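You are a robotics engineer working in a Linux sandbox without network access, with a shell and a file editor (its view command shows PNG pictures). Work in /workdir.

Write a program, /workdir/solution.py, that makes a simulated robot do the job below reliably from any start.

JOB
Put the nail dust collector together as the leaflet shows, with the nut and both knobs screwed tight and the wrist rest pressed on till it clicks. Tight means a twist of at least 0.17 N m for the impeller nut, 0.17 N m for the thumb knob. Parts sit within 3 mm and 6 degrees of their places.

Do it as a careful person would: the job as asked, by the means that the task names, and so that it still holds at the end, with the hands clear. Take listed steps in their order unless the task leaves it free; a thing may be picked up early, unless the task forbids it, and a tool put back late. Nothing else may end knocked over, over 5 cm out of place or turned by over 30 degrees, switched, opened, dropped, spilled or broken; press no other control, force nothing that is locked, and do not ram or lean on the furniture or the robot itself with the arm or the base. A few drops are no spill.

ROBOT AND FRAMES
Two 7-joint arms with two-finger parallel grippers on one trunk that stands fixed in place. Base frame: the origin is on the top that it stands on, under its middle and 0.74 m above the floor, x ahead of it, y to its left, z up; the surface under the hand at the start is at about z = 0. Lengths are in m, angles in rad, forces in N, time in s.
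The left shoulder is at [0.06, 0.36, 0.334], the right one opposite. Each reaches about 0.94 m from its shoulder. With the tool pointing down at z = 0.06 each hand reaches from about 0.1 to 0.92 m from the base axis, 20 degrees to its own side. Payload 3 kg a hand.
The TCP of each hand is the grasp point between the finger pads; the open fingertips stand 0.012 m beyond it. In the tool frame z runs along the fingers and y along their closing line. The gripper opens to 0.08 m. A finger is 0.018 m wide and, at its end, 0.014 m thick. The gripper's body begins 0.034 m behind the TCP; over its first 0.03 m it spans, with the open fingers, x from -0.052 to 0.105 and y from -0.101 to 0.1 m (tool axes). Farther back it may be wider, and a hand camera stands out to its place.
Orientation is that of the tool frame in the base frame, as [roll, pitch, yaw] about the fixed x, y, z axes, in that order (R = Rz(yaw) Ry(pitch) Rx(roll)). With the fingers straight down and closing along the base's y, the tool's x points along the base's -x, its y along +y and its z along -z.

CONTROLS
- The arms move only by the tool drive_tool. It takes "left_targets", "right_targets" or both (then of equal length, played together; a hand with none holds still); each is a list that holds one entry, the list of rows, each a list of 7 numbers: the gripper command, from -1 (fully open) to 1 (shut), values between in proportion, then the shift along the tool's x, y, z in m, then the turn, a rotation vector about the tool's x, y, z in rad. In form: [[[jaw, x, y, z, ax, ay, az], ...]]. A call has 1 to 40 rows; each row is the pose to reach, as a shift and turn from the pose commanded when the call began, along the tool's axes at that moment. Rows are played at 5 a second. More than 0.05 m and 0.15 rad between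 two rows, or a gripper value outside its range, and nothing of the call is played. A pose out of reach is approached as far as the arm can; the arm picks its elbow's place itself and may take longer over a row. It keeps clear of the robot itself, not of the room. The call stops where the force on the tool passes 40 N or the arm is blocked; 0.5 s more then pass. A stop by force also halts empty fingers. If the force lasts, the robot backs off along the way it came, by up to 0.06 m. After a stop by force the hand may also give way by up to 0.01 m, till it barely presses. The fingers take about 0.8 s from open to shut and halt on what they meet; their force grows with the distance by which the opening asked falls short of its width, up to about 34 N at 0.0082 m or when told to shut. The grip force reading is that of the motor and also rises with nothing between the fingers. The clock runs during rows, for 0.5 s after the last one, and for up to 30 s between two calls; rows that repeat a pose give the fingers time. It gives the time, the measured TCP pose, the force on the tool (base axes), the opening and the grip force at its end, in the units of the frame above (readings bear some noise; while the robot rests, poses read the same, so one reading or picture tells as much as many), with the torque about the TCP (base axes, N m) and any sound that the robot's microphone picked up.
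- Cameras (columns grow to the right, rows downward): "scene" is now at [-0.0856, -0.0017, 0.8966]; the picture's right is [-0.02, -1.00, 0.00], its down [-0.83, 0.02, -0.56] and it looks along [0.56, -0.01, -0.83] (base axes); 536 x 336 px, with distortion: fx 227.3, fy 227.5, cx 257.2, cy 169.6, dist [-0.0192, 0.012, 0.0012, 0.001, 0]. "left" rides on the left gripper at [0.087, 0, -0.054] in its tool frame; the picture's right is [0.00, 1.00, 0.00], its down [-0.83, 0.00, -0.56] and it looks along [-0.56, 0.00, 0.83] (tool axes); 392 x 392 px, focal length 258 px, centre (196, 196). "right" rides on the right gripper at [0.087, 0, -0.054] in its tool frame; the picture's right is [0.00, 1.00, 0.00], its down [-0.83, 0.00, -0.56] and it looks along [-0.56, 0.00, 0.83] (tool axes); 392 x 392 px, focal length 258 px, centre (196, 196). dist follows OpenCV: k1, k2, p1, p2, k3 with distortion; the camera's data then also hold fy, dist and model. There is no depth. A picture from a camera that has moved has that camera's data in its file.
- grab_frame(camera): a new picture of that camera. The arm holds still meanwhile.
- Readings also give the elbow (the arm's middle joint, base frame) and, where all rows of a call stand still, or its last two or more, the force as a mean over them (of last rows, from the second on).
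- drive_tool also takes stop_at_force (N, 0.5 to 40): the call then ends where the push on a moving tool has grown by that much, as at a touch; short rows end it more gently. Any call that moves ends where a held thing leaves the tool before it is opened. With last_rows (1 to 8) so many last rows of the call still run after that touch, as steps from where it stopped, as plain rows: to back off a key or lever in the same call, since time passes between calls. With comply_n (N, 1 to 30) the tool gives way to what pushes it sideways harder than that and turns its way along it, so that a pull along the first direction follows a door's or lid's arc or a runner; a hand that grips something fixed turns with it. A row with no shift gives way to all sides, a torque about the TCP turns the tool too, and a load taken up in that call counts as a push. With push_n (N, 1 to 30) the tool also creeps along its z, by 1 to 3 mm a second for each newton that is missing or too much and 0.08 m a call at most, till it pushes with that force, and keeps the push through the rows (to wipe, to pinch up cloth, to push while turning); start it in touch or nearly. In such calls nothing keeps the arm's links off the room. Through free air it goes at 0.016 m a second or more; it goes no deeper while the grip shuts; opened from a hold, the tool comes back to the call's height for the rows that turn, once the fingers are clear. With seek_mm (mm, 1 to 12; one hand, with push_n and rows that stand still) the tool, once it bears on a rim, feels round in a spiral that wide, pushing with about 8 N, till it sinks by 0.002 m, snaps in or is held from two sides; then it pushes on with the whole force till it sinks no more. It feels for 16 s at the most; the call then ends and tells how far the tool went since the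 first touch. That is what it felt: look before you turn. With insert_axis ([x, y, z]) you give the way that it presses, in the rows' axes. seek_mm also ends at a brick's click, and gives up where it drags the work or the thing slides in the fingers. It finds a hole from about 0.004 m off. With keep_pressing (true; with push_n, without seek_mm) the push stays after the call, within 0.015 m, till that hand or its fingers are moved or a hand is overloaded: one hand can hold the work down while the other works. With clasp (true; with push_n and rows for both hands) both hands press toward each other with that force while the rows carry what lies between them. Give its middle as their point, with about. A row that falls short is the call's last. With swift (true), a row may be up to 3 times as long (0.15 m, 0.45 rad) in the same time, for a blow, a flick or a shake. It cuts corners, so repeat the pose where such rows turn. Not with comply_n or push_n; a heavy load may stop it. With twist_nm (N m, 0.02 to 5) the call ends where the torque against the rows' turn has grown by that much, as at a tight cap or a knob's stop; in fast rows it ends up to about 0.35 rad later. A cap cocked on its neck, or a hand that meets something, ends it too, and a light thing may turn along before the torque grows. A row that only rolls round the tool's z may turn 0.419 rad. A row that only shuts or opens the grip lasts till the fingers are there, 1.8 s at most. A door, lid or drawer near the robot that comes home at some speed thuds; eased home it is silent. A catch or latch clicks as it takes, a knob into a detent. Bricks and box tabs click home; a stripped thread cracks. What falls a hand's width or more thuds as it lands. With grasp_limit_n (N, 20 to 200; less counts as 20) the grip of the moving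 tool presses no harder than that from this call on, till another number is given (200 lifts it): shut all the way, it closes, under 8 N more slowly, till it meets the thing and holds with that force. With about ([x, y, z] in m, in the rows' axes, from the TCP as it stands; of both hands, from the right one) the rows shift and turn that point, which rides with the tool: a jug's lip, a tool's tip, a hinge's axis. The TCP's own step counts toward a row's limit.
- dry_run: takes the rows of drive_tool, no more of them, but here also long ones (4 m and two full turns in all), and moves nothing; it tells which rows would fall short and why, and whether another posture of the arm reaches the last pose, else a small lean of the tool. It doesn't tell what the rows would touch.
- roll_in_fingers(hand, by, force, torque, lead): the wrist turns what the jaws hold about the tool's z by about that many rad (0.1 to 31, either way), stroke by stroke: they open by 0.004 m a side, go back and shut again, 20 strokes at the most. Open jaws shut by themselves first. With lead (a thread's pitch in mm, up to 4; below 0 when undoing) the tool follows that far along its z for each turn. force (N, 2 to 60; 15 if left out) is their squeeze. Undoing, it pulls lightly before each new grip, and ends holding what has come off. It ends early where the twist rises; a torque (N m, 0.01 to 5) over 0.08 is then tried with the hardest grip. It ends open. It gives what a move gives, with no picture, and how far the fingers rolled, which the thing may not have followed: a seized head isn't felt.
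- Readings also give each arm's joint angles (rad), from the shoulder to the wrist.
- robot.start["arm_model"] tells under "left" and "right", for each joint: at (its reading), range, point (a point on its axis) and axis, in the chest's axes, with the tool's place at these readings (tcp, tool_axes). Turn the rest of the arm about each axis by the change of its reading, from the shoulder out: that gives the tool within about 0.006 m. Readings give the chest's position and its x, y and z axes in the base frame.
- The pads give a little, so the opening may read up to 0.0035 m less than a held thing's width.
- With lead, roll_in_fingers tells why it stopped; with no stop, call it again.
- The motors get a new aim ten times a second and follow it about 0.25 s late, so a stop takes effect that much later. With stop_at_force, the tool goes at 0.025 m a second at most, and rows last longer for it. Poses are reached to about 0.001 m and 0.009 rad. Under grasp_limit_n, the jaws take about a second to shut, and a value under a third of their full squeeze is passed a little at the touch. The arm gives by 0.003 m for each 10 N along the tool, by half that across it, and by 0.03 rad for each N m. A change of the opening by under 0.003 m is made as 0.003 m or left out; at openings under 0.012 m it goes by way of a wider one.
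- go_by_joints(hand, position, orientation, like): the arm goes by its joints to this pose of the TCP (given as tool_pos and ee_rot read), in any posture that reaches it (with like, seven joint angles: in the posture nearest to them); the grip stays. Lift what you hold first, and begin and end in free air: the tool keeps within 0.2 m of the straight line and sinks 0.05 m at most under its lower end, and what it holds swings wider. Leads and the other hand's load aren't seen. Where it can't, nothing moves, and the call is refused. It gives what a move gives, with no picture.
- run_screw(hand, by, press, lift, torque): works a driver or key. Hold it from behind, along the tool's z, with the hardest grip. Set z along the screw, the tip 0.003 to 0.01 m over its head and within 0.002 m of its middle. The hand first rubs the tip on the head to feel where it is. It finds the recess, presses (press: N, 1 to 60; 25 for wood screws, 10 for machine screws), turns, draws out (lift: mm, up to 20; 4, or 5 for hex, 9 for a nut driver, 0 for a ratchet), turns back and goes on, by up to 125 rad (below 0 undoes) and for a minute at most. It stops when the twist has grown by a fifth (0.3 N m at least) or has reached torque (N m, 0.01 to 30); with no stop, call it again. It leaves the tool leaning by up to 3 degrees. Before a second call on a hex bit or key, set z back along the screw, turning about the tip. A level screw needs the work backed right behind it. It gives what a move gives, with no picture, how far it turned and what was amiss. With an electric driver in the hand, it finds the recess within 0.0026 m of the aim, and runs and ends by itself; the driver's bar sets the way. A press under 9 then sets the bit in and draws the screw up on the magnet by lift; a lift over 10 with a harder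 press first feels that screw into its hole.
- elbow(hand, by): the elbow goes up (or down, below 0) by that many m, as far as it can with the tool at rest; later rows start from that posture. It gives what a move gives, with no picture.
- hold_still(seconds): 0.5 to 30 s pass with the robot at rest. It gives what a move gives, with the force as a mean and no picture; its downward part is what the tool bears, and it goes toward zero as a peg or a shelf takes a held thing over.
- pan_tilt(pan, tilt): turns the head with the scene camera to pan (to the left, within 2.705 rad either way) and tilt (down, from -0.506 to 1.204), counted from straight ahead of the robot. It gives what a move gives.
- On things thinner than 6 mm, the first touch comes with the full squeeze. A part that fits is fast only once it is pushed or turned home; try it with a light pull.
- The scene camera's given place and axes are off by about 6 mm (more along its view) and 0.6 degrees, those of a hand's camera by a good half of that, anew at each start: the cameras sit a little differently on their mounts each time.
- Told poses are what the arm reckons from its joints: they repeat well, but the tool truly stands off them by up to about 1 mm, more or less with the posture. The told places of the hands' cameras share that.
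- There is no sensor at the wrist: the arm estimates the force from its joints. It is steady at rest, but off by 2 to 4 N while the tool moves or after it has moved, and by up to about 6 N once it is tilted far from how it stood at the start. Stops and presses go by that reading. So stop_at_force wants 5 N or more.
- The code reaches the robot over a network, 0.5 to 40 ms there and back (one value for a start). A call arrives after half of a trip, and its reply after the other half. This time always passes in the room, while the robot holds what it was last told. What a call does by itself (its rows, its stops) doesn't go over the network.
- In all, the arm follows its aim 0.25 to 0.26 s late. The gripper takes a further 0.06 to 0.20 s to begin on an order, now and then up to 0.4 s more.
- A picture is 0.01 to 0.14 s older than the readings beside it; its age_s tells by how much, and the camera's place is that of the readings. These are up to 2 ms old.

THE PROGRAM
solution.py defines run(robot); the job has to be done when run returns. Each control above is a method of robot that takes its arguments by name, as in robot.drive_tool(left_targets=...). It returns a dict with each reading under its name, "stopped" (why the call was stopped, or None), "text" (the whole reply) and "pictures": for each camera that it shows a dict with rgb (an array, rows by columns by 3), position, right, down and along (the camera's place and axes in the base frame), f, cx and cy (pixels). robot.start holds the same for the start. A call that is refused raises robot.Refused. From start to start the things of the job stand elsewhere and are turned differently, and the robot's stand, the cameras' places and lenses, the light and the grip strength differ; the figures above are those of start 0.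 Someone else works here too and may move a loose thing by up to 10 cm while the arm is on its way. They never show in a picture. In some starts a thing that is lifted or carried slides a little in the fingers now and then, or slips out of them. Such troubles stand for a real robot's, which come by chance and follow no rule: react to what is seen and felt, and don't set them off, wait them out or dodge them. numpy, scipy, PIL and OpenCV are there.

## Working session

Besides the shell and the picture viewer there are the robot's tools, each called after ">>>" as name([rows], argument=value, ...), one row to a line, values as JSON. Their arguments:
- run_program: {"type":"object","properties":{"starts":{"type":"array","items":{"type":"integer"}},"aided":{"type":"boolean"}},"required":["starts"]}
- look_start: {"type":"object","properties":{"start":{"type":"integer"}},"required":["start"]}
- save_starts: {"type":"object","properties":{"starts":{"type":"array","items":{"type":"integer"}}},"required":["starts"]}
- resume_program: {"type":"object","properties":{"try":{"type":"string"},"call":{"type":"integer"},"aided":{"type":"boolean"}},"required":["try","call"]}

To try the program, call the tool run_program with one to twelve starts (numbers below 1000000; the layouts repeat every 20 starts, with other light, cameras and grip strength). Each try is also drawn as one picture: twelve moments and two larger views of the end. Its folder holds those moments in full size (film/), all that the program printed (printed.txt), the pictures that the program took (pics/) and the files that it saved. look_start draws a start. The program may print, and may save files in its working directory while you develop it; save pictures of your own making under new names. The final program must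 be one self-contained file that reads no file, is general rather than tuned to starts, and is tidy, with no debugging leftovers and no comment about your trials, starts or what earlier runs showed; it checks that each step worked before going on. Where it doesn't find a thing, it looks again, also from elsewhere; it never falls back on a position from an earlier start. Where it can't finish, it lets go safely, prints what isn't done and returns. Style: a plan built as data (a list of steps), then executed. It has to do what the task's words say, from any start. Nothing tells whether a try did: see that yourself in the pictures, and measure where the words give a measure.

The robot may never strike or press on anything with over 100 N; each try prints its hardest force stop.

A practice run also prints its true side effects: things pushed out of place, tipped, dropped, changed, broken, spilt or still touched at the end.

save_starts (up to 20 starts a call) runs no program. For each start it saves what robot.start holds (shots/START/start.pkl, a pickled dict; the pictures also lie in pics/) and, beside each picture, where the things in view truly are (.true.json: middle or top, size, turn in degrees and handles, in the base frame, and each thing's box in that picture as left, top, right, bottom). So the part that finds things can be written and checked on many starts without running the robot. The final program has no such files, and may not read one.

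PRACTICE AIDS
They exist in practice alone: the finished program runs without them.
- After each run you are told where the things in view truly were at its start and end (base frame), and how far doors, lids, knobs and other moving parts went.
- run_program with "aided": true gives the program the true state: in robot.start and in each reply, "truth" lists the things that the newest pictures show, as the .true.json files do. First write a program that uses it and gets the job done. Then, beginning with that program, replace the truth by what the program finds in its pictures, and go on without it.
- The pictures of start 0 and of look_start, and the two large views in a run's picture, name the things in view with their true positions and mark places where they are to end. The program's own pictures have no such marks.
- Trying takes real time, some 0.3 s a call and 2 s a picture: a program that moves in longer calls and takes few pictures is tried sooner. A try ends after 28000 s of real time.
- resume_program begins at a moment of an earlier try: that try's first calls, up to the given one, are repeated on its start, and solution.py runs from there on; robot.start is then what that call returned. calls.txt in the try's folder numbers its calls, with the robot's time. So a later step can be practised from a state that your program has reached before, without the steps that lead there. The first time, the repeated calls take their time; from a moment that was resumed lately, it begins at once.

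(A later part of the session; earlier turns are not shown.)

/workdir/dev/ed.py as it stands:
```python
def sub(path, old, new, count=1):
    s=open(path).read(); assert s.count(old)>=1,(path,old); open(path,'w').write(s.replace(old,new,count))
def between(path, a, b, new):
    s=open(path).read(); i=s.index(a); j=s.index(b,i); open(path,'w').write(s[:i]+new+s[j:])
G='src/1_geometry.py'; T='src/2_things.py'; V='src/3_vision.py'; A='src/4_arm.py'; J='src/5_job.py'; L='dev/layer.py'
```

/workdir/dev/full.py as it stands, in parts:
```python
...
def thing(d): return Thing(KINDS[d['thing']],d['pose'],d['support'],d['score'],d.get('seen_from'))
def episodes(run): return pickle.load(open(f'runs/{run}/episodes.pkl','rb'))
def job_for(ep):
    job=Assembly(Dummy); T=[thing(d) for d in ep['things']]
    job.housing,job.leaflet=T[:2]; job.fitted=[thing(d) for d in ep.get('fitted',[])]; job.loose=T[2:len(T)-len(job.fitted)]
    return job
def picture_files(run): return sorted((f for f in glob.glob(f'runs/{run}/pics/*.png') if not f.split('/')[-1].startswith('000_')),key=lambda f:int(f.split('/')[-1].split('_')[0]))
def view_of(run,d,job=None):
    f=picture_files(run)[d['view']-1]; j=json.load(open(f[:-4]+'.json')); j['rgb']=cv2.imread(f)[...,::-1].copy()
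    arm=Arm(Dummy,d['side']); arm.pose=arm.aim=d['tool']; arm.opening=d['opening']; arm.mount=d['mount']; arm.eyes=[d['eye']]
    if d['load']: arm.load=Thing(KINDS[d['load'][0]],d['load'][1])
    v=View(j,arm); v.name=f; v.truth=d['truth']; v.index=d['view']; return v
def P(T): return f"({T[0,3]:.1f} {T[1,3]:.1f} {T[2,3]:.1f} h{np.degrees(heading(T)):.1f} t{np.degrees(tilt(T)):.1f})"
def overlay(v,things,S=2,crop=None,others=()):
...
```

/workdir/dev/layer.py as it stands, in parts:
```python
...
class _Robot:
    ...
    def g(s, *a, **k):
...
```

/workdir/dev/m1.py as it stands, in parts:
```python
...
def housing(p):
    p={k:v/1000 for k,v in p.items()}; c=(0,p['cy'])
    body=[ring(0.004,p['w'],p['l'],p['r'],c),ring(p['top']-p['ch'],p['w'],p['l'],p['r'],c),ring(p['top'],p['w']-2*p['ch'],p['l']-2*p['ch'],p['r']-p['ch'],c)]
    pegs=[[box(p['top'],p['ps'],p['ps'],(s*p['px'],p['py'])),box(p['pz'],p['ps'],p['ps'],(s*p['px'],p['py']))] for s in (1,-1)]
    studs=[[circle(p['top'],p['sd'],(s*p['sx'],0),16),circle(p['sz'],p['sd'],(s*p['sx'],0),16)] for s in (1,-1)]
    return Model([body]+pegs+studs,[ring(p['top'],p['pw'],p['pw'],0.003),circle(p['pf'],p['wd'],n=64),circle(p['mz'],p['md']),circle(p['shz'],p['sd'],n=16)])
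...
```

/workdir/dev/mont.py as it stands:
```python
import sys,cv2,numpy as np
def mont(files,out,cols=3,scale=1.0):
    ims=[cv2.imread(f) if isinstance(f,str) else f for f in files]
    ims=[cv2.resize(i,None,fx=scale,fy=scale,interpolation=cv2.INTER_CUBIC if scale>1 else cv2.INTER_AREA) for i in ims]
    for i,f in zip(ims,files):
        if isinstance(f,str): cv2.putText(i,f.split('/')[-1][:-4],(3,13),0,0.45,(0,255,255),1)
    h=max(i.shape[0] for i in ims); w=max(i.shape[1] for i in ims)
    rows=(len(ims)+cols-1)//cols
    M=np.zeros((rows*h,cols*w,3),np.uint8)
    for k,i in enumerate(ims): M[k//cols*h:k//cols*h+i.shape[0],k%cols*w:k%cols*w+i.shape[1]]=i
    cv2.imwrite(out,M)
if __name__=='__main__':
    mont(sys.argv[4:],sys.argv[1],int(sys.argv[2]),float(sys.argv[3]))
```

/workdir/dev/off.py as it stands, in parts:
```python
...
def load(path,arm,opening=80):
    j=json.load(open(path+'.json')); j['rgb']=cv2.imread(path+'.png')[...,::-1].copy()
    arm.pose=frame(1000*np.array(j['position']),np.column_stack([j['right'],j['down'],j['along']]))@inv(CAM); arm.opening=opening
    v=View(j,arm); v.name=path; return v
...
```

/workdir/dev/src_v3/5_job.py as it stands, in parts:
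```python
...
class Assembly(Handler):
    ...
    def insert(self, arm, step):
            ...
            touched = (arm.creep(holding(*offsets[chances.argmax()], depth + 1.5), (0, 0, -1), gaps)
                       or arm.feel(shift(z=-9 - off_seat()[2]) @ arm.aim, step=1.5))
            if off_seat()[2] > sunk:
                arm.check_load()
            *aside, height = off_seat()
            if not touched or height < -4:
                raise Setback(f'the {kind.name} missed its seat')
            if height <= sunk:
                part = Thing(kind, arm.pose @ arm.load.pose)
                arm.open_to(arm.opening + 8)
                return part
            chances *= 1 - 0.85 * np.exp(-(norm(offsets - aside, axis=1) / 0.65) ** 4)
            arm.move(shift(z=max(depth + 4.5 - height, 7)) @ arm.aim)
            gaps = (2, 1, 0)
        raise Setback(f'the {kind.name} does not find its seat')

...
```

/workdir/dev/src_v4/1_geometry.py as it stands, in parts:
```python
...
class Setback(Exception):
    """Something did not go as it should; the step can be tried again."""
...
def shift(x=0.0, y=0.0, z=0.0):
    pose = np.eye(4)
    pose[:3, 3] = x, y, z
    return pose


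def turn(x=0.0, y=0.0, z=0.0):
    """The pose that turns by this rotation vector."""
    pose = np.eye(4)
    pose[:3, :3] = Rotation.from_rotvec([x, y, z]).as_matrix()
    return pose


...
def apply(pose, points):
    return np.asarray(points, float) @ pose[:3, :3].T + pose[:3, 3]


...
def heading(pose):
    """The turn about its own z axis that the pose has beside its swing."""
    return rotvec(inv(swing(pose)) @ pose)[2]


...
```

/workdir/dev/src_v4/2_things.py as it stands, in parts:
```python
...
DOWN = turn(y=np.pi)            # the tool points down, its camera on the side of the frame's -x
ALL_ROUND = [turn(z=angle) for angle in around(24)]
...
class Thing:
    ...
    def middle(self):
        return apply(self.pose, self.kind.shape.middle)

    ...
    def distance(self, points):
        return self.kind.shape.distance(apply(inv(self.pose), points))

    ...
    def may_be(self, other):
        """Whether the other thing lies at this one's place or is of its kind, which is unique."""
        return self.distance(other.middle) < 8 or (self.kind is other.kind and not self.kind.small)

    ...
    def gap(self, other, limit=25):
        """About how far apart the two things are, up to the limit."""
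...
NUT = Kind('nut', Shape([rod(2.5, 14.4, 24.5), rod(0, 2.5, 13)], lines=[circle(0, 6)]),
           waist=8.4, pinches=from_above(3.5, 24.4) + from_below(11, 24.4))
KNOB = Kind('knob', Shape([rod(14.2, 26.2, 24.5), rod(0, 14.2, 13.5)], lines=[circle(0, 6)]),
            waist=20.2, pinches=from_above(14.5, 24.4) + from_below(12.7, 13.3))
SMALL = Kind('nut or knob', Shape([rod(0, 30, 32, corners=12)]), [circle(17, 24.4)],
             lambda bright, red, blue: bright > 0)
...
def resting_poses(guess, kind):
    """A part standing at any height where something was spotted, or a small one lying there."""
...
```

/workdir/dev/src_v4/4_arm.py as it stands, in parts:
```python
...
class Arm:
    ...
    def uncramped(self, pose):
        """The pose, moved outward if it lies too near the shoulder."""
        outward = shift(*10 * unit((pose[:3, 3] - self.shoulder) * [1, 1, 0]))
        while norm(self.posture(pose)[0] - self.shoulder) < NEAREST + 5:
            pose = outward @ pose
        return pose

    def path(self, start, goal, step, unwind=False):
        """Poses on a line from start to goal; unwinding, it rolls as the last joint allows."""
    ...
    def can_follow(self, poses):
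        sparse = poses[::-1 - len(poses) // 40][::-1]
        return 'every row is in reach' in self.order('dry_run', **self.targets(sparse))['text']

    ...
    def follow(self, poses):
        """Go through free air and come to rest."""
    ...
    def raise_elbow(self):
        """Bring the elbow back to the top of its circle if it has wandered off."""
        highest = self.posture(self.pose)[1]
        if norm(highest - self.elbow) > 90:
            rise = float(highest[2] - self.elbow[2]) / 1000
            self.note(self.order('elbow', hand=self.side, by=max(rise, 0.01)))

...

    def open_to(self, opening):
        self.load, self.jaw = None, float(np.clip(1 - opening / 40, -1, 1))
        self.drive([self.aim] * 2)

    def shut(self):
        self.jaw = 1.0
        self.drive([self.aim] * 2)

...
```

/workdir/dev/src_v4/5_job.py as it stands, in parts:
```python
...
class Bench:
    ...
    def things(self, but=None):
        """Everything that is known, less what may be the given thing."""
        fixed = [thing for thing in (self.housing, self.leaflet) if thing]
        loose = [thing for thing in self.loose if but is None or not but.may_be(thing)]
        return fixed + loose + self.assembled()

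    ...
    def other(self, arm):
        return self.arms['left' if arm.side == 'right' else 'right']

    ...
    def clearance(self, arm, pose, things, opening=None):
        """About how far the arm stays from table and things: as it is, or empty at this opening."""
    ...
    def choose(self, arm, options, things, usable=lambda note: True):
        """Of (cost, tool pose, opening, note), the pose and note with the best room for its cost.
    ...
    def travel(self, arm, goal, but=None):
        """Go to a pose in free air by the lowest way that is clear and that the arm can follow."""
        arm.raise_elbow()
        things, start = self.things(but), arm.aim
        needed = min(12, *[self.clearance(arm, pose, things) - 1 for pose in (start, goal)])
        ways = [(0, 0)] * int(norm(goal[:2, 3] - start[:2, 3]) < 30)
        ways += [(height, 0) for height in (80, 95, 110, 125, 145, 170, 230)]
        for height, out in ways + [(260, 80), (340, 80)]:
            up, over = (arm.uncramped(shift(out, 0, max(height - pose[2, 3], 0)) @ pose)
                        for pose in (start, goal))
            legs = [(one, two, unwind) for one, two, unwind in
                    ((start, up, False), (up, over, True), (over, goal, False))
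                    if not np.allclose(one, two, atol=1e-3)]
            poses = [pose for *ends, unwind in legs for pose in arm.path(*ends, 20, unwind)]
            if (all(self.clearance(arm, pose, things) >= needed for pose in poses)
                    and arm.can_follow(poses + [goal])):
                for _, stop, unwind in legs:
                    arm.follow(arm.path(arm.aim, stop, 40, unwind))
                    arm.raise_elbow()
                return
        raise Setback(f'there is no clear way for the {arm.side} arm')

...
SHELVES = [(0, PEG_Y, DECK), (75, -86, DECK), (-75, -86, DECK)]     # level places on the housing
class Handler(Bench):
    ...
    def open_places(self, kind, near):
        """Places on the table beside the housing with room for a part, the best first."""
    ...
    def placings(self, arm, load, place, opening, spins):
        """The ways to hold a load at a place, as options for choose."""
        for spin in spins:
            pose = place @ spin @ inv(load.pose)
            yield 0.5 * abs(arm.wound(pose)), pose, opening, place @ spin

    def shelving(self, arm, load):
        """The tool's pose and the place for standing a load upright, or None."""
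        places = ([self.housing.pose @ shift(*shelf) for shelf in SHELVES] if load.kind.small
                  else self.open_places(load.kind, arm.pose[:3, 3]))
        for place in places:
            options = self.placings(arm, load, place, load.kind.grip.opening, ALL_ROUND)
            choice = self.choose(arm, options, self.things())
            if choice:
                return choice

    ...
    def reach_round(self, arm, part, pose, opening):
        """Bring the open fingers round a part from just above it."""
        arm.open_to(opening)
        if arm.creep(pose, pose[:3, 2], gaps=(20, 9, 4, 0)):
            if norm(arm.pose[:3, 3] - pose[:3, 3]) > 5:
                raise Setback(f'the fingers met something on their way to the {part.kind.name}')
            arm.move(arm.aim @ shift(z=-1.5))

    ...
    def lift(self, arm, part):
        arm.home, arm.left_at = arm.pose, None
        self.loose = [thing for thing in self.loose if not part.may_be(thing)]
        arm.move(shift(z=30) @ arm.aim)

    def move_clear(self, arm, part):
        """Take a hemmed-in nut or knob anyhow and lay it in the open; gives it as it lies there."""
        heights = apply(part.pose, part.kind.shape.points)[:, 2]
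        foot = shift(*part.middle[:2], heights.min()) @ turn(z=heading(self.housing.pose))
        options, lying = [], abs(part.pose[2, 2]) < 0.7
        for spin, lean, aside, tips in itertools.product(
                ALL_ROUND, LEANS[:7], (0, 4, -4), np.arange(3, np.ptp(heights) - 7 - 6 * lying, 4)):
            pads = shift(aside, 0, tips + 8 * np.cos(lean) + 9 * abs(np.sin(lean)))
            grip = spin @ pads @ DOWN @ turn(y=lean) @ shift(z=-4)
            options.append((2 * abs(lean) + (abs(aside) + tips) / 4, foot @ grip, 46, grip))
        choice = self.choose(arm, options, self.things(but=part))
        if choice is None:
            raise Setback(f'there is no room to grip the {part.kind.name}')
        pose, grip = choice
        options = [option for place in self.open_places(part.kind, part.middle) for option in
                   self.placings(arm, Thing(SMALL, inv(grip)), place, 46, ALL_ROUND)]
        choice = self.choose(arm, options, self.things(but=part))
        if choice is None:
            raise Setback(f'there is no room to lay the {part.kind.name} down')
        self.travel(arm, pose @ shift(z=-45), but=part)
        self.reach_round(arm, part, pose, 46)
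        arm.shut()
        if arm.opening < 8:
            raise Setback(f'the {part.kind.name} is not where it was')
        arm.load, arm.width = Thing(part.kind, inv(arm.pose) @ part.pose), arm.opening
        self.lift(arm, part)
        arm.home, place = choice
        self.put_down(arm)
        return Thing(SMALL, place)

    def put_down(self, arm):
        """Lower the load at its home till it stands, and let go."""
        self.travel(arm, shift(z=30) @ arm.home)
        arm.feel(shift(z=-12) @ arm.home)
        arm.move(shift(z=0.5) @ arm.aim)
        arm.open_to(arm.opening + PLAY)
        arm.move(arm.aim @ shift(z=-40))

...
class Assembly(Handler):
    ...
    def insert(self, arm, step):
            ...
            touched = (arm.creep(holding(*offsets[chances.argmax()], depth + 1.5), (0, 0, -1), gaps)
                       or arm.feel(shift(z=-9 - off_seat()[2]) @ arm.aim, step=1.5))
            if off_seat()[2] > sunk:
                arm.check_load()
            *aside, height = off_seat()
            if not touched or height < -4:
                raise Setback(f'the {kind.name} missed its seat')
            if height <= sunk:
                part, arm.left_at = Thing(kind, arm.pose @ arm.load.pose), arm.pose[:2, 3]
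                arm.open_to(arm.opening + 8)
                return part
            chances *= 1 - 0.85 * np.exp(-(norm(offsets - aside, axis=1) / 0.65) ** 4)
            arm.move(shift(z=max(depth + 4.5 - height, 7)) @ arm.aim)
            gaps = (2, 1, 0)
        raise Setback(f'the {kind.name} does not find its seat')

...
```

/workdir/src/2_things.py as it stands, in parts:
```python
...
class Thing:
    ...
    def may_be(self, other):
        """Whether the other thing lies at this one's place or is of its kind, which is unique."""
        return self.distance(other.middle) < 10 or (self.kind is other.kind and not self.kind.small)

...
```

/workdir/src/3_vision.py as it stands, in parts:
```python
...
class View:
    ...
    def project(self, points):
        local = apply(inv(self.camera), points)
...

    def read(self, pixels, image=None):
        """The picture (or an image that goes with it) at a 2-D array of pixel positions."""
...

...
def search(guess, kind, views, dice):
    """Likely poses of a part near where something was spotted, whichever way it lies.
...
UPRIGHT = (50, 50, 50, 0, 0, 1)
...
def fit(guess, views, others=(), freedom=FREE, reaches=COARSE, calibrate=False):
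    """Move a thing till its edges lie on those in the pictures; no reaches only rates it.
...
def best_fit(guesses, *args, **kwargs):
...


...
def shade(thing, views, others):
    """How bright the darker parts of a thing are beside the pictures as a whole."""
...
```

```bash
cd /workdir; cat > dev/tr.py <<'EOF'
"""tr.py RUN NAME [from to]: where a thing truly was, picture by picture (changes only)."""
exec(open('dev/full.py').read())
run,name=sys.argv[1:3]; lo,hi=(map(int,sys.argv[3:5]) if len(sys.argv)>3 else (0,9999))
seen={v['view']:v for e in episodes(run) for v in e['views']}; F=picture_files(run); last=None
for k in sorted(seen):
    T=[(t['centre'],t['yaw'],t['tilt']) for t in seen[k]['truth'] or [] if name in t['name'] and 'board' not in t['name']]
    if lo<=k<=hi and T and T!=last: print(k,F[k-1].split('/')[-1],T); last=T
EOF
python3 dev/tr.py 032_start65 housing 110 130; python3 dev/lg.py 032_start73 2190 2216 all | cut -c1-250; cat > /tmp/v.py <<'EOF'
exec(open('dev/full.py').read())
run='032_start66'; e=[e for e in episodes(run) if e['name']=='identify' and e['call']==453][0]
job=job_for(e); g=thing(e['args'][0]); V=[view_of(run,d) for d in e['args'][1]]
O=job.things(but=g)
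t=fit(Thing(NUT,g.pose),V,O,UPRIGHT); print(P(t.pose),t.support,t.score, shade(t,V,O))
print([x for x in V[0].truth if 'nut' in x['name']])
for k in (NUT,KNOB):
    for G_ in (resting_poses(g,k),search(g,k,V,job.dice)):
        b=best_fit(G_,V,O); print(k.name,P(b.pose),b.support,b.score)
cv2.imwrite('sv/m.png',np.vstack([np.hstack([overlay(v,[t],4,90) for v in V]),np.hstack([overlay(v,[t],4,90)*0+cv2.resize(cv2.getRectSubPix(np.uint8(v.rgb.clip(0,255))[...,::-1].copy(),(90,90),tuple(map(float,v.project(t.middle)))),(360,360),interpolation=cv2.INTER_CUBIC) for v in V])]))
EOF
OMP_NUM_THREADS=1 python3 /tmp/v.py
```

```text
110 610_left.png [([0.479, -0.078, 0.038], 87.0, 0)]
124 691_left.png [([0.506, -0.109, 0.038], 70.0, 0)]
2190 3219 drive l n13  (464.4 -80.6 145.0 h166.0 t0.1) f[-1.8, 0.8, 2.0] m[-0.04, -0.13, -0.1] w80.0 q1 0.176 q5-7[-0.459, 0.766, -2.253]~-2.56 e88
2191 3219 measure_housing
2191 3219 fit [406, 407, 408] housing(472.9 -157.1 0.0 h97.3 t0.0) mid[ 494.7 -154.3   40. ] sup0.78 sc205.48 truth [([0.495, -0.155, 0.038], 97.0, 0)]
2191 3219 fit [408] housing(472.9 -157.1 0.0 h97.3 t0.0) mid[ 494.7 -154.3   40. ] sup0.74 sc27.21 truth [([0.495, -0.155, 0.038], 97.0, 0)]
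2191 3219 -> measure_housing True
2193 3220 drive l n5  (501.0 64.7 111.1 h-163.0 t0.1) f[-1.2, -0.3, 4.2] m[0.06, -0.14, -0.02] w80.0 q1 0.009 q5-7[-0.374, 0.571, -1.995]~-2.25 e64
2196 3224 drive l n13  (501.1 64.8 111.9 h-72.9 t0.2) f[-1.1, 1.6, 2.9] m[-0.13, -0.09, 0.0] w80.0 q1 0.283 q5-7[-0.178, 0.541, -0.559]~-0.69 e31
2199 3227 drive l n13  (500.8 64.7 111.2 h16.8 t0.2) f[-1.8, 2.2, 4.1] m[-0.1, -0.2, -0.18] w80.0 q1 0.548 q5-7[-0.016, 0.531, 0.894]~0.88 e4
2200 3227 identify nut or knob(500.3 64.5 30.0 h0.0 t0.0) mid[500.3  64.5  45. ] sup0.00 sc0.57
2200 3227 shade knob [496.  70.  18.] 0.20
2200 3227 identify took 8.4s [409, 410, 411] truth [([0.495, -0.155, 0.038], 97.0, 0), ([0.473, -0.157, 0.026], 12.0, 0), ([0.474, -0.157, 0.069], 98.0, 0), ([0.474, -0.157, 0.075], 98.0, 0), ([0.456, -0.379, 0.014], 136.0, 0), ([0.496, 0.07, 0.018],
2200 3227 -> identify knob(494.6 56.8 18.9 h-88.7 t90.7) mid[496.3  69.7  18.8] sup0.76 sc38.34
2200 3227 pick left knob(494.6 56.8 18.9 h-88.7 t90.7) mid[496.3  69.7  18.8] sup0.76 sc38.34
2201 3237 drive l n2  (500.8 64.8 111.2 h16.7 t0.2) f[-2.0, 2.2, 4.1] m[-0.1, -0.22, -0.17] w66.0 q1 0.548 q5-7[-0.016, 0.531, 0.892]~0.88 e4
2203 3241 drive l n18  (495.7 94.3 80.1 h-98.4 t17.0) f[-0.5, 0.7, 4.0] m[0.04, 0.03, -0.07] w66.0 q1 -0.194 q5-7[-0.101, 0.14, -1.236]~-1.67 e94
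2204 3242 elbow l n0 {'by': 0.013513042164925878} (495.8 94.6 79.6 h-98.5 t16.8) f[-2.7, 1.5, 3.5] m[0.02, -0.23, -0.01] w66.0 q1 0.086 q5-7[0.387, 0.161, -1.606]~-1.66 e48
2205 3243 drive l n2  (495.1 94.6 60.4 h-98.5 t16.7) f[-1.4, 1.3, 3.2] m[0.01, 0.03, 0.0] w66.0 q1 0.093 q5-7[0.375, 0.115, -1.609]~-1.70 e56
2206 3243 fit [409, 410, 411, 412] knob(494.1 56.5 18.1 h-88.5 t89.3) mid[495.9  69.5  18.3] sup0.70 sc224.78 truth [([0.496, 0.07, 0.018], -8.0, 90), ([0.927, 0.004, -0.728], 158.0, 90)]
2206 3243 fit [412] knob(494.1 56.5 18.1 h-88.5 t89.3) mid[495.9  69.5  18.3] sup0.71 sc51.56 truth [([0.496, 0.07, 0.018], -8.0, 90), ([0.927, 0.004, -0.728], 158.0, 90)]
2207 3245 drive l n2  (495.0 94.6 60.4 h-98.5 t16.7) f[-1.4, 1.3, 3.2] m[0.01, 0.05, -0.01] w36.0 q1 0.093 q5-7[0.375, 0.115, -1.609]~-1.70 e56
2208 3246 drive l n6 F (496.4 87.6 40.9 h-98.5 t15.7) f[-1.0, -0.1, 5.0] m[0.29, -0.12, 0.08] w36.0 q1 0.164 q5-7[0.346, 0.086, -1.574]~-1.68 e55
2209 3248 drive l n3 F (496.1 85.2 30.6 h-98.4 t15.5) f[-1.8, 1.2, 4.2] m[0.13, -0.18, 0.02] w36.0 q1 0.194 q5-7[0.335, 0.054, -1.56]~-1.68 e56
2210 3248 drive l n2 F (496.8 83.7 25.5 h-98.4 t15.4) f[-1.9, 0.3, 4.9] m[0.15, -0.16, 0.04] w36.0 q1 0.199 q5-7[0.332, 0.047, -1.56]~-1.68 e57
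2211 3250 drive l n2 F (497.4 82.5 23.2 h-98.5 t15.3) f[-1.5, -0.2, 5.2] m[0.04, -0.12, -0.01] w35.8 q1 0.206 q5-7[0.328, 0.051, -1.557]~-1.68 e57
2212 3252 drive l n2  (496.7 82.3 22.7 h-98.0 t15.2) f[-3.7, 0.3, 5.2] m[0.15, -0.33, 0.15] w23.4 q1 0.211 q5-7[0.332, 0.047, -1.548]~-1.67 e56 stops so far: 1, the hardest at 54 N | stopped in row 2 (left): the force on the tool passed its limit at 
2213 3254 drive l n2  (497.4 82.3 53.4 h-97.9 t15.3) f[-2.9, -0.2, 2.5] m[0.02, -0.2, 0.03] w23.4 q1 0.201 q5-7[0.332, 0.11, -1.529]~-1.61 e47 stops so far: 1, the hardest at 54 N
2213 3254 -> pick load (-24.0 0.0 10.8 h0.0 t75.3) pinch 0 lean 75 bank 0 along -0.0
2213 3254 stand_up left
2213 3254 put_down left
2215 3255 drive l n3  (496.9 82.2 95.8 h-97.9 t15.3) f[-2.5, 0.4, 1.7] m[0.06, -0.25, -0.03] w23.4 q1 0.185 q5-7[0.337, 0.206, -1.504]~-1.53 e35 stops so far: 1, the hardest at 54 N
2216 3259 drive l n20  (546.8 -73.0 109.7 h6.0 t55.4) f[-5.1, 2.3, 1.9] m[0.0, -0.28, 0.42] w23.4 q1 0.187 q5-7[0.873, 0.995, -0.017]~0.05 e52 stops so far: 1, the hardest at 54 N
(631.0 -158.4 60.5 h106.0 t0.0) 0.4584513717639959 41.674882860926566 0.78672546
[{'name': 'impeller nut', 'centre': [0.632, -0.158, 0.068], 'size': [0.025, 0.025, 0.015], 'yaw': 6.0, 'tilt': 0, 'foot_top_z': [0.06, 0.075]}]
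nut (630.6 -158.6 60.5 h106.1 t3.0) 0.4680107738327337 45.03979238912226
nut (633.3 -159.2 57.5 h19.8 t0.8) 0.45057677570276344 38.90302504737272
knob (629.9 -159.1 48.7 h106.0 t3.4) 0.45952011140302207 42.051079213863765
knob (632.8 -153.0 41.1 h-16.8 t107.5) 0.7643468081967153 41.2055595459011
```

View /workdir/sv/m.png

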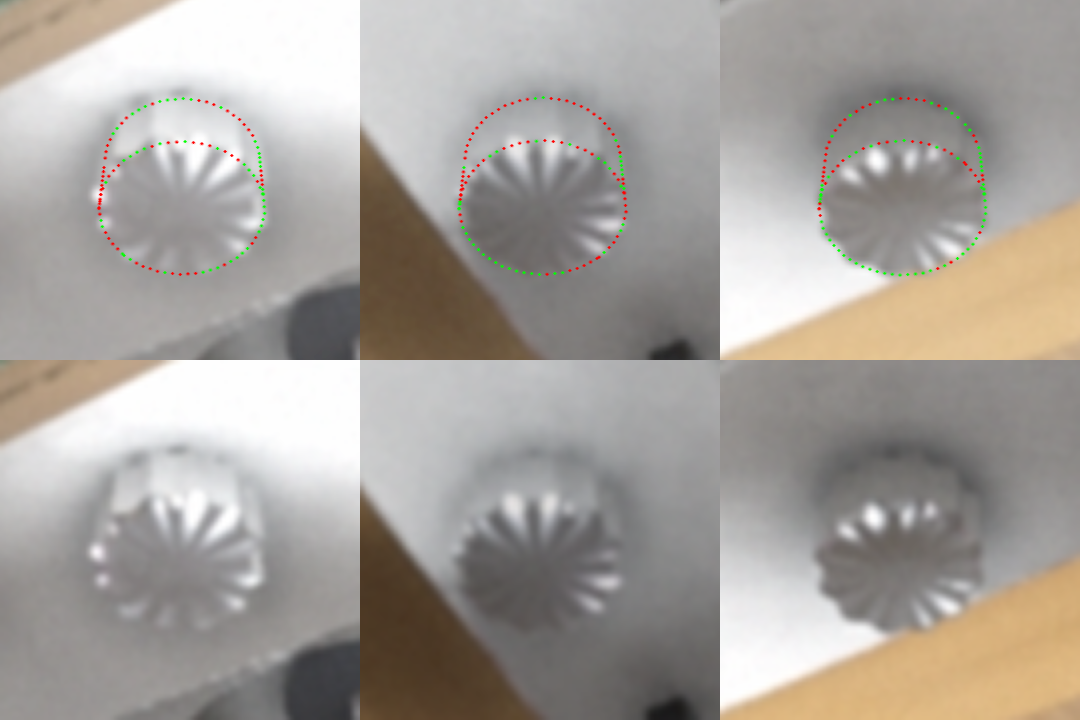

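```bash
cd /workdir; cat > /tmp/ed5.py <<'EOF'
exec(open('dev/ed.py').read())
between(J,"        needed = min(12, *[self.clearance","        raise Setback(f'there is no clear way",'''        room = min(12, *[self.clearance(arm, pose, things) - 1 for pose in (start, goal)])
        ways = [(0, 0)] * int(norm(goal[:2, 3] - start[:2, 3]) < 30)
        ways += [(height, 0) for height in (80, 95, 110, 125, 145, 170, 230)]
        for height, out in ways + [(260, 80), (340, 80)]:
            up, over = (arm.uncramped(shift(out, 0, max(height - pose[2, 3], 0)) @ pose)
                        for pose in (start, goal))
            legs = [(one, two, across) for one, two, across in
                    ((start, up, False), (up, over, True), (over, goal, False))
                    if not np.allclose(one, two, atol=1e-3)]
            checks = [(pose, max(room, 8) if across else room)
                      for *ends, across in legs for pose in arm.path(*ends, 20, unwind=across)]
            if (all(self.clearance(arm, pose, things) >= needed for pose, needed in checks)
                    and arm.can_follow([pose for pose, _ in checks] + [goal])):
                for _, stop, across in legs:
                    arm.follow(arm.path(arm.aim, stop, 40, unwind=across))
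                    arm.raise_elbow()
                return
''')
sub(J,"part, arm.left_at = Thing(kind, arm.pose @ arm.load.pose), arm.pose[:2, 3]","part = Thing(kind, arm.pose @ arm.load.pose)")
sub(A,"""    def open_to(self, opening):
""","""    def open_to(self, opening):
        if self.load:
            self.left_at = self.pose[:2, 3]
""")
sub(J,"""        places = ([self.housing.pose @ shift(*shelf) for shelf in SHELVES] if load.kind.small
                  else self.open_places(load.kind, arm.pose[:3, 3]))
        for place in places:
""","""        shelves = [self.housing.pose @ shift(*shelf) for shelf in SHELVES if load.kind.small]
        for place in self.open_places(load.kind, arm.pose[:3, 3]) + shelves:
""")
EOF
python3 /tmp/ed5.py; cat > dev/e8.py <<'EOF'
exec(open('dev/full.py').read())
ims=[]
for run,call in (('032_start69',442),('032_start70',449),('032_start70',1083),('032_start66',1878),('032_start77',1379),('032_start65',400),('032_start67',606)):
    eps=episodes(run); e=[e for e in eps if e['name']=='move_clear' and e['call']==call][0]; i=[x for x in eps if x['name']=='identify' and x['call']==call][0]
    job=job_for(e); arm=job.arms[e['args'][0]['arm']]; part=thing(e['args'][1]); V=[view_of(run,d) for d in i['args'][1]]
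    print(run,call,arm.side,part.kind.name,P(part.pose),'in housing frame',apply(inv(job.housing.pose),part.middle),[(t.kind.name,round(part.gap(t,80))) for t in job.things(but=part) if part.gap(t,80)<80])
    ims.append(overlay(V[1],[part],1))
cv2.imwrite('sv/m.png',np.vstack([np.hstack(ims[:4]),np.hstack(ims[4:]+[0*ims[0]])]))
EOF
python3 dev/e8.py
```

```text
032_start69 442 right nut (501.4 -136.7 0.5 h-52.4 t5.5) in housing frame [-122.04   -4.51    7.64] [('housing', 17), ('nut or knob', 0), ('impeller', 64)]
032_start70 449 right nut (473.5 -122.6 -0.3 h-131.6 t0.0) in housing frame [-149.1   -73.97    6.92] [('housing', 44), ('impeller', 21), ('nut or knob', 7)]
032_start70 1083 right knob (300.3 -20.7 11.9 h-140.7 t89.6) in housing frame [-95.54 124.05  12.  ] [('housing', 29), ('leaflet', 4), ('impeller', 65), ('filter', 64), ('grille', 55)]
032_start66 1878 right knob (498.7 -60.9 12.9 h66.3 t92.0) in housing frame [110.42  31.16  12.47] [('housing', 4), ('impeller', 71), ('filter', 24), ('nut or knob', -9), ('grille', 35)]
032_start77 1379 left knob (388.8 116.9 13.5 h149.0 t89.5) in housing frame [110.79  60.59  13.57] [('housing', 8), ('leaflet', 55), ('impeller', 47), ('filter', 43), ('grille', 40)]
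032_start65 400 right nut (491.0 -73.1 36.2 h-177.4 t84.4) in housing frame [  3.46 -28.05  36.88] [('housing', 9), ('impeller', 5)]
032_start67 606 right nut (521.3 -117.9 40.5 h57.7 t177.1) in housing frame [ -7.05 -26.62  33.32] [('housing', 9), ('impeller', 1)]
```

View /workdir/sv/m.png

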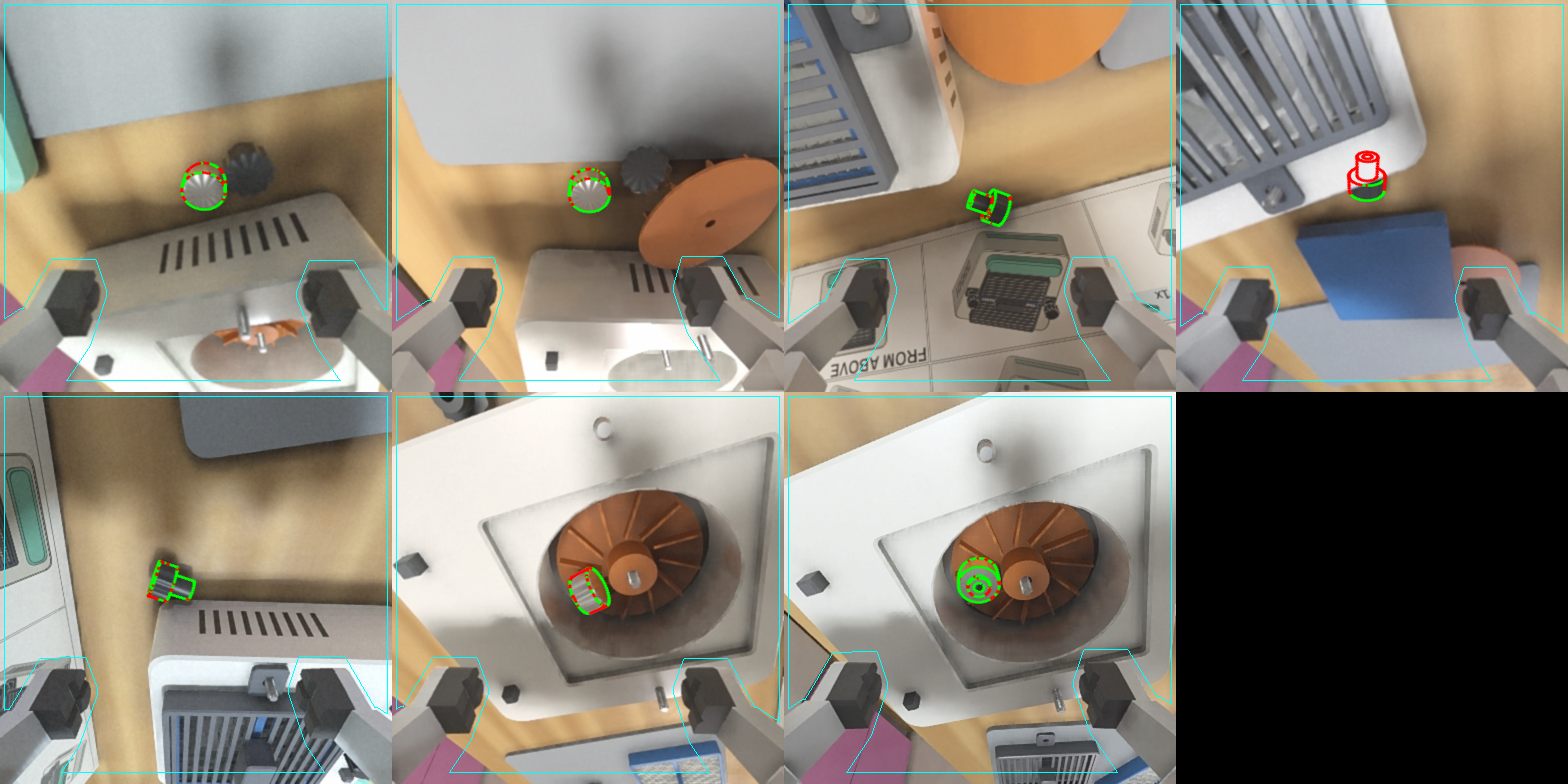

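```bash
cd /workdir; cat > /tmp/ed6.py <<'EOF'
exec(open('dev/ed.py').read())
between(J,"    def move_clear(","    def put_down(",'''    def any_grips(self, part):
        """Ways to get hold of a nut or knob however it lies, as options for choose."""
        points = apply(part.pose, part.kind.shape.points)
        foot = shift(*part.middle[:2], points[:, 2].min()) @ turn(z=heading(self.housing.pose))
        highest = np.ptp(points[:, 2]) - (13 if abs(part.pose[2, 2]) < 0.7 else 7)
        for spin in ALL_ROUND:
            width = 2 * abs(apply(inv(foot @ spin), points)[:, 1]).max()
            for lean, aside, tips, play in itertools.product(
                    np.linspace(-0.8, 0.8, 13), (0, 5, -5), np.arange(3, highest, 4), (7, 16)):
                pads = shift(aside, 0, tips + 8 * np.cos(lean) + 9 * abs(np.sin(lean)))
                grip = spin @ pads @ DOWN @ turn(y=lean) @ shift(z=-4)
                cost = 2 * abs(lean) + (abs(aside) + tips + width - play) / 4
                yield cost, foot @ grip, width + play, (grip, width + play)

    def move_clear(self, arm, part):
        """Lay a hemmed-in nut or knob in the open; gives it as it lies there."""
        choice = self.choose(arm, self.any_grips(part), self.things(but=part))
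        if choice is None:
            raise Setback(f'there is no room to grip the {part.kind.name}')
        pose, (grip, opening) = choice
        options = [option for place in self.open_places(part.kind, part.middle) for option in
                   self.placings(arm, Thing(SMALL, inv(grip)), place, 46, ALL_ROUND)]
        choice = self.choose(arm, options, self.things(but=part))
        if choice is None:
            raise Setback(f'there is no room to lay the {part.kind.name} down')
        arm.open_to(opening)
        self.travel(arm, pose @ shift(z=-45), but=part)
        self.reach_round(arm, part, pose, opening)
        arm.shut()
        if arm.opening < 8:
            raise Setback(f'the {part.kind.name} is not where it was')
        arm.load, arm.width = Thing(part.kind, inv(arm.pose) @ part.pose), arm.opening
        self.lift(arm, part)
        arm.home, place = choice
        self.put_down(arm)
        return Thing(SMALL, place)

''')
sub(T,"return self.distance(other.middle) < 8 or","return self.distance(other.middle) < 10 or")
EOF
python3 /tmp/ed6.py; cat > dev/e9.py <<'EOF'
exec(open('dev/full.py').read())
for run in sorted(r.split('/')[-1] for r in glob.glob('runs/032*')+glob.glob('runs/029*')):
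  for e in episodes(run):
    if e['name']!='move_clear': continue
    job=job_for(e); part=thing(e['args'][1]); out=[]
    for side in (e['args'][0]['arm'],'left' if e['args'][0]['arm']=='right' else 'right'):
        arm=job.arms[side]; t=time.process_time()
        c=job.choose(arm,job.any_grips(part),job.things(but=part))
        out.append((side,c and (P(c[0]@DOWN),round(c[1][1]),round(job.clearance(arm,c[0],job.things(but=part),c[1][1]),1)),round(time.process_time()-t)))
        if c: break
    print(run,e['call'],'result' in e,part.kind.name,P(part.pose),out)
EOF
OMP_NUM_THREADS=1 python3 dev/e9.py
```

```text
029_start45 503 True knob (510.2 -184.5 27.1 h144.2 t179.5) [('right', ('(509.9 -191.0 22.4 h87.9 t22.9)', 41, np.float64(6.7)), 6)]
029_start52 394 True knob (557.6 -112.3 11.6 h110.2 t90.0) [('right', ('(567.2 -103.4 20.2 h133.9 t15.3)', 44, np.float64(7.3)), 1)]
032_start62 1367 True knob (603.0 -84.9 73.4 h33.0 t90.5) [('right', ('(613.9 -76.9 77.0 h-174.1 t7.6)', 51, np.float64(3.8)), 6)]
032_start63 1571 True knob (569.8 -258.7 11.6 h24.8 t88.9) [('right', ('(588.2 -265.4 21.1 h-19.9 t22.9)', 41, np.float64(4.4)), 6)]
032_start65 400 False nut (491.0 -73.1 36.2 h-177.4 t84.4) [('right', ('(478.7 -76.3 48.3 h-167.4 t7.6)', 32, np.float64(4.6)), 7)]
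032_start65 473 False nut (490.9 -73.2 35.2 h74.3 t88.9) [('right', ('(478.5 -76.4 47.0 h12.6 t7.6)', 32, np.float64(4.2)), 7)]
032_start66 1878 False knob (498.7 -60.9 12.9 h66.3 t92.0) [('right', ('(503.9 -46.9 21.6 h90.8 t30.6)', 49, np.float64(4.8)), 7)]
032_start67 606 False nut (521.3 -117.9 40.5 h57.7 t177.1) [('right', ('(516.3 -115.9 45.6 h-19.3 t7.6)', 41, np.float64(4.0)), 5)]
032_start67 678 False nut (521.1 -117.8 40.4 h55.3 t177.3) [('right', ('(516.0 -115.7 45.5 h160.7 t7.6)', 41, np.float64(4.2)), 5)]
032_start67 1328 True knob (375.3 -61.0 12.7 h106.7 t91.1) [('right', ('(386.3 -61.2 21.8 h175.7 t30.6)', 42, np.float64(7.9)), 0)]
032_start69 442 False nut (501.4 -136.7 0.5 h-52.4 t5.5) [('right', None, 5), ('left', None, 5)]
032_start69 528 False nut (502.2 -136.8 -0.1 h-66.5 t0.0) [('right', None, 5), ('left', None, 4)]
032_start69 1251 True knob (477.6 -149.4 -0.4 h-91.7 t0.0) [('right', ('(473.9 -154.2 28.6 h52.9 t15.3)', 41, np.float64(5.2)), 12)]
032_start69 1344 True knob (450.6 -121.3 14.2 h-167.3 t94.3) [('right', ('(443.8 -139.4 21.6 h82.9 t22.9)', 48, np.float64(8.0)), 3)]
032_start70 392 False nut (473.3 -122.8 -0.3 h-0.1 t0.0) [('right', ('(473.3 -122.8 18.7 h63.3 t0.0)', 41, np.float64(1.7)), 4)]
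032_start70 449 False nut (473.5 -122.6 -0.3 h-131.6 t0.0) [('right', ('(475.5 -118.6 19.8 h63.3 t7.6)', 41, np.float64(1.5)), 4)]
032_start70 1083 False knob (300.3 -20.7 11.9 h-140.7 t89.6) [('right', None, 7), ('left', None, 7)]
032_start70 1130 False knob (300.4 -20.8 12.5 h54.2 t89.6) [('right', None, 7), ('left', None, 7)]
032_start73 1860 True knob (566.3 -153.8 72.3 h75.9 t89.8) [('right', ('(575.7 -163.8 86.1 h22.4 t38.2)', 47, np.float64(7.3)), 6)]
032_start73 1897 True knob (507.0 23.6 12.2 h131.8 t89.2) [('left', ('(494.3 20.3 19.0 h-82.7 t0.0)', 45, np.float64(8.0)), 0)]
032_start73 2105 True knob (538.0 -55.7 12.0 h-10.9 t89.8) [('right', ('(535.4 -35.8 21.6 h97.4 t30.6)', 41, np.float64(5.7)), 4)]
032_start77 1319 False knob (465.8 61.0 77.8 h-130.1 t56.0) [('left', ('(454.9 61.1 95.2 h29.8 t0.0)', 49, np.float64(8.2)), 2)]
032_start77 1379 False knob (388.8 116.9 13.5 h149.0 t89.5) [('left', ('(378.2 127.6 26.8 h74.8 t22.9)', 44, np.float64(2.4)), 7)]
```

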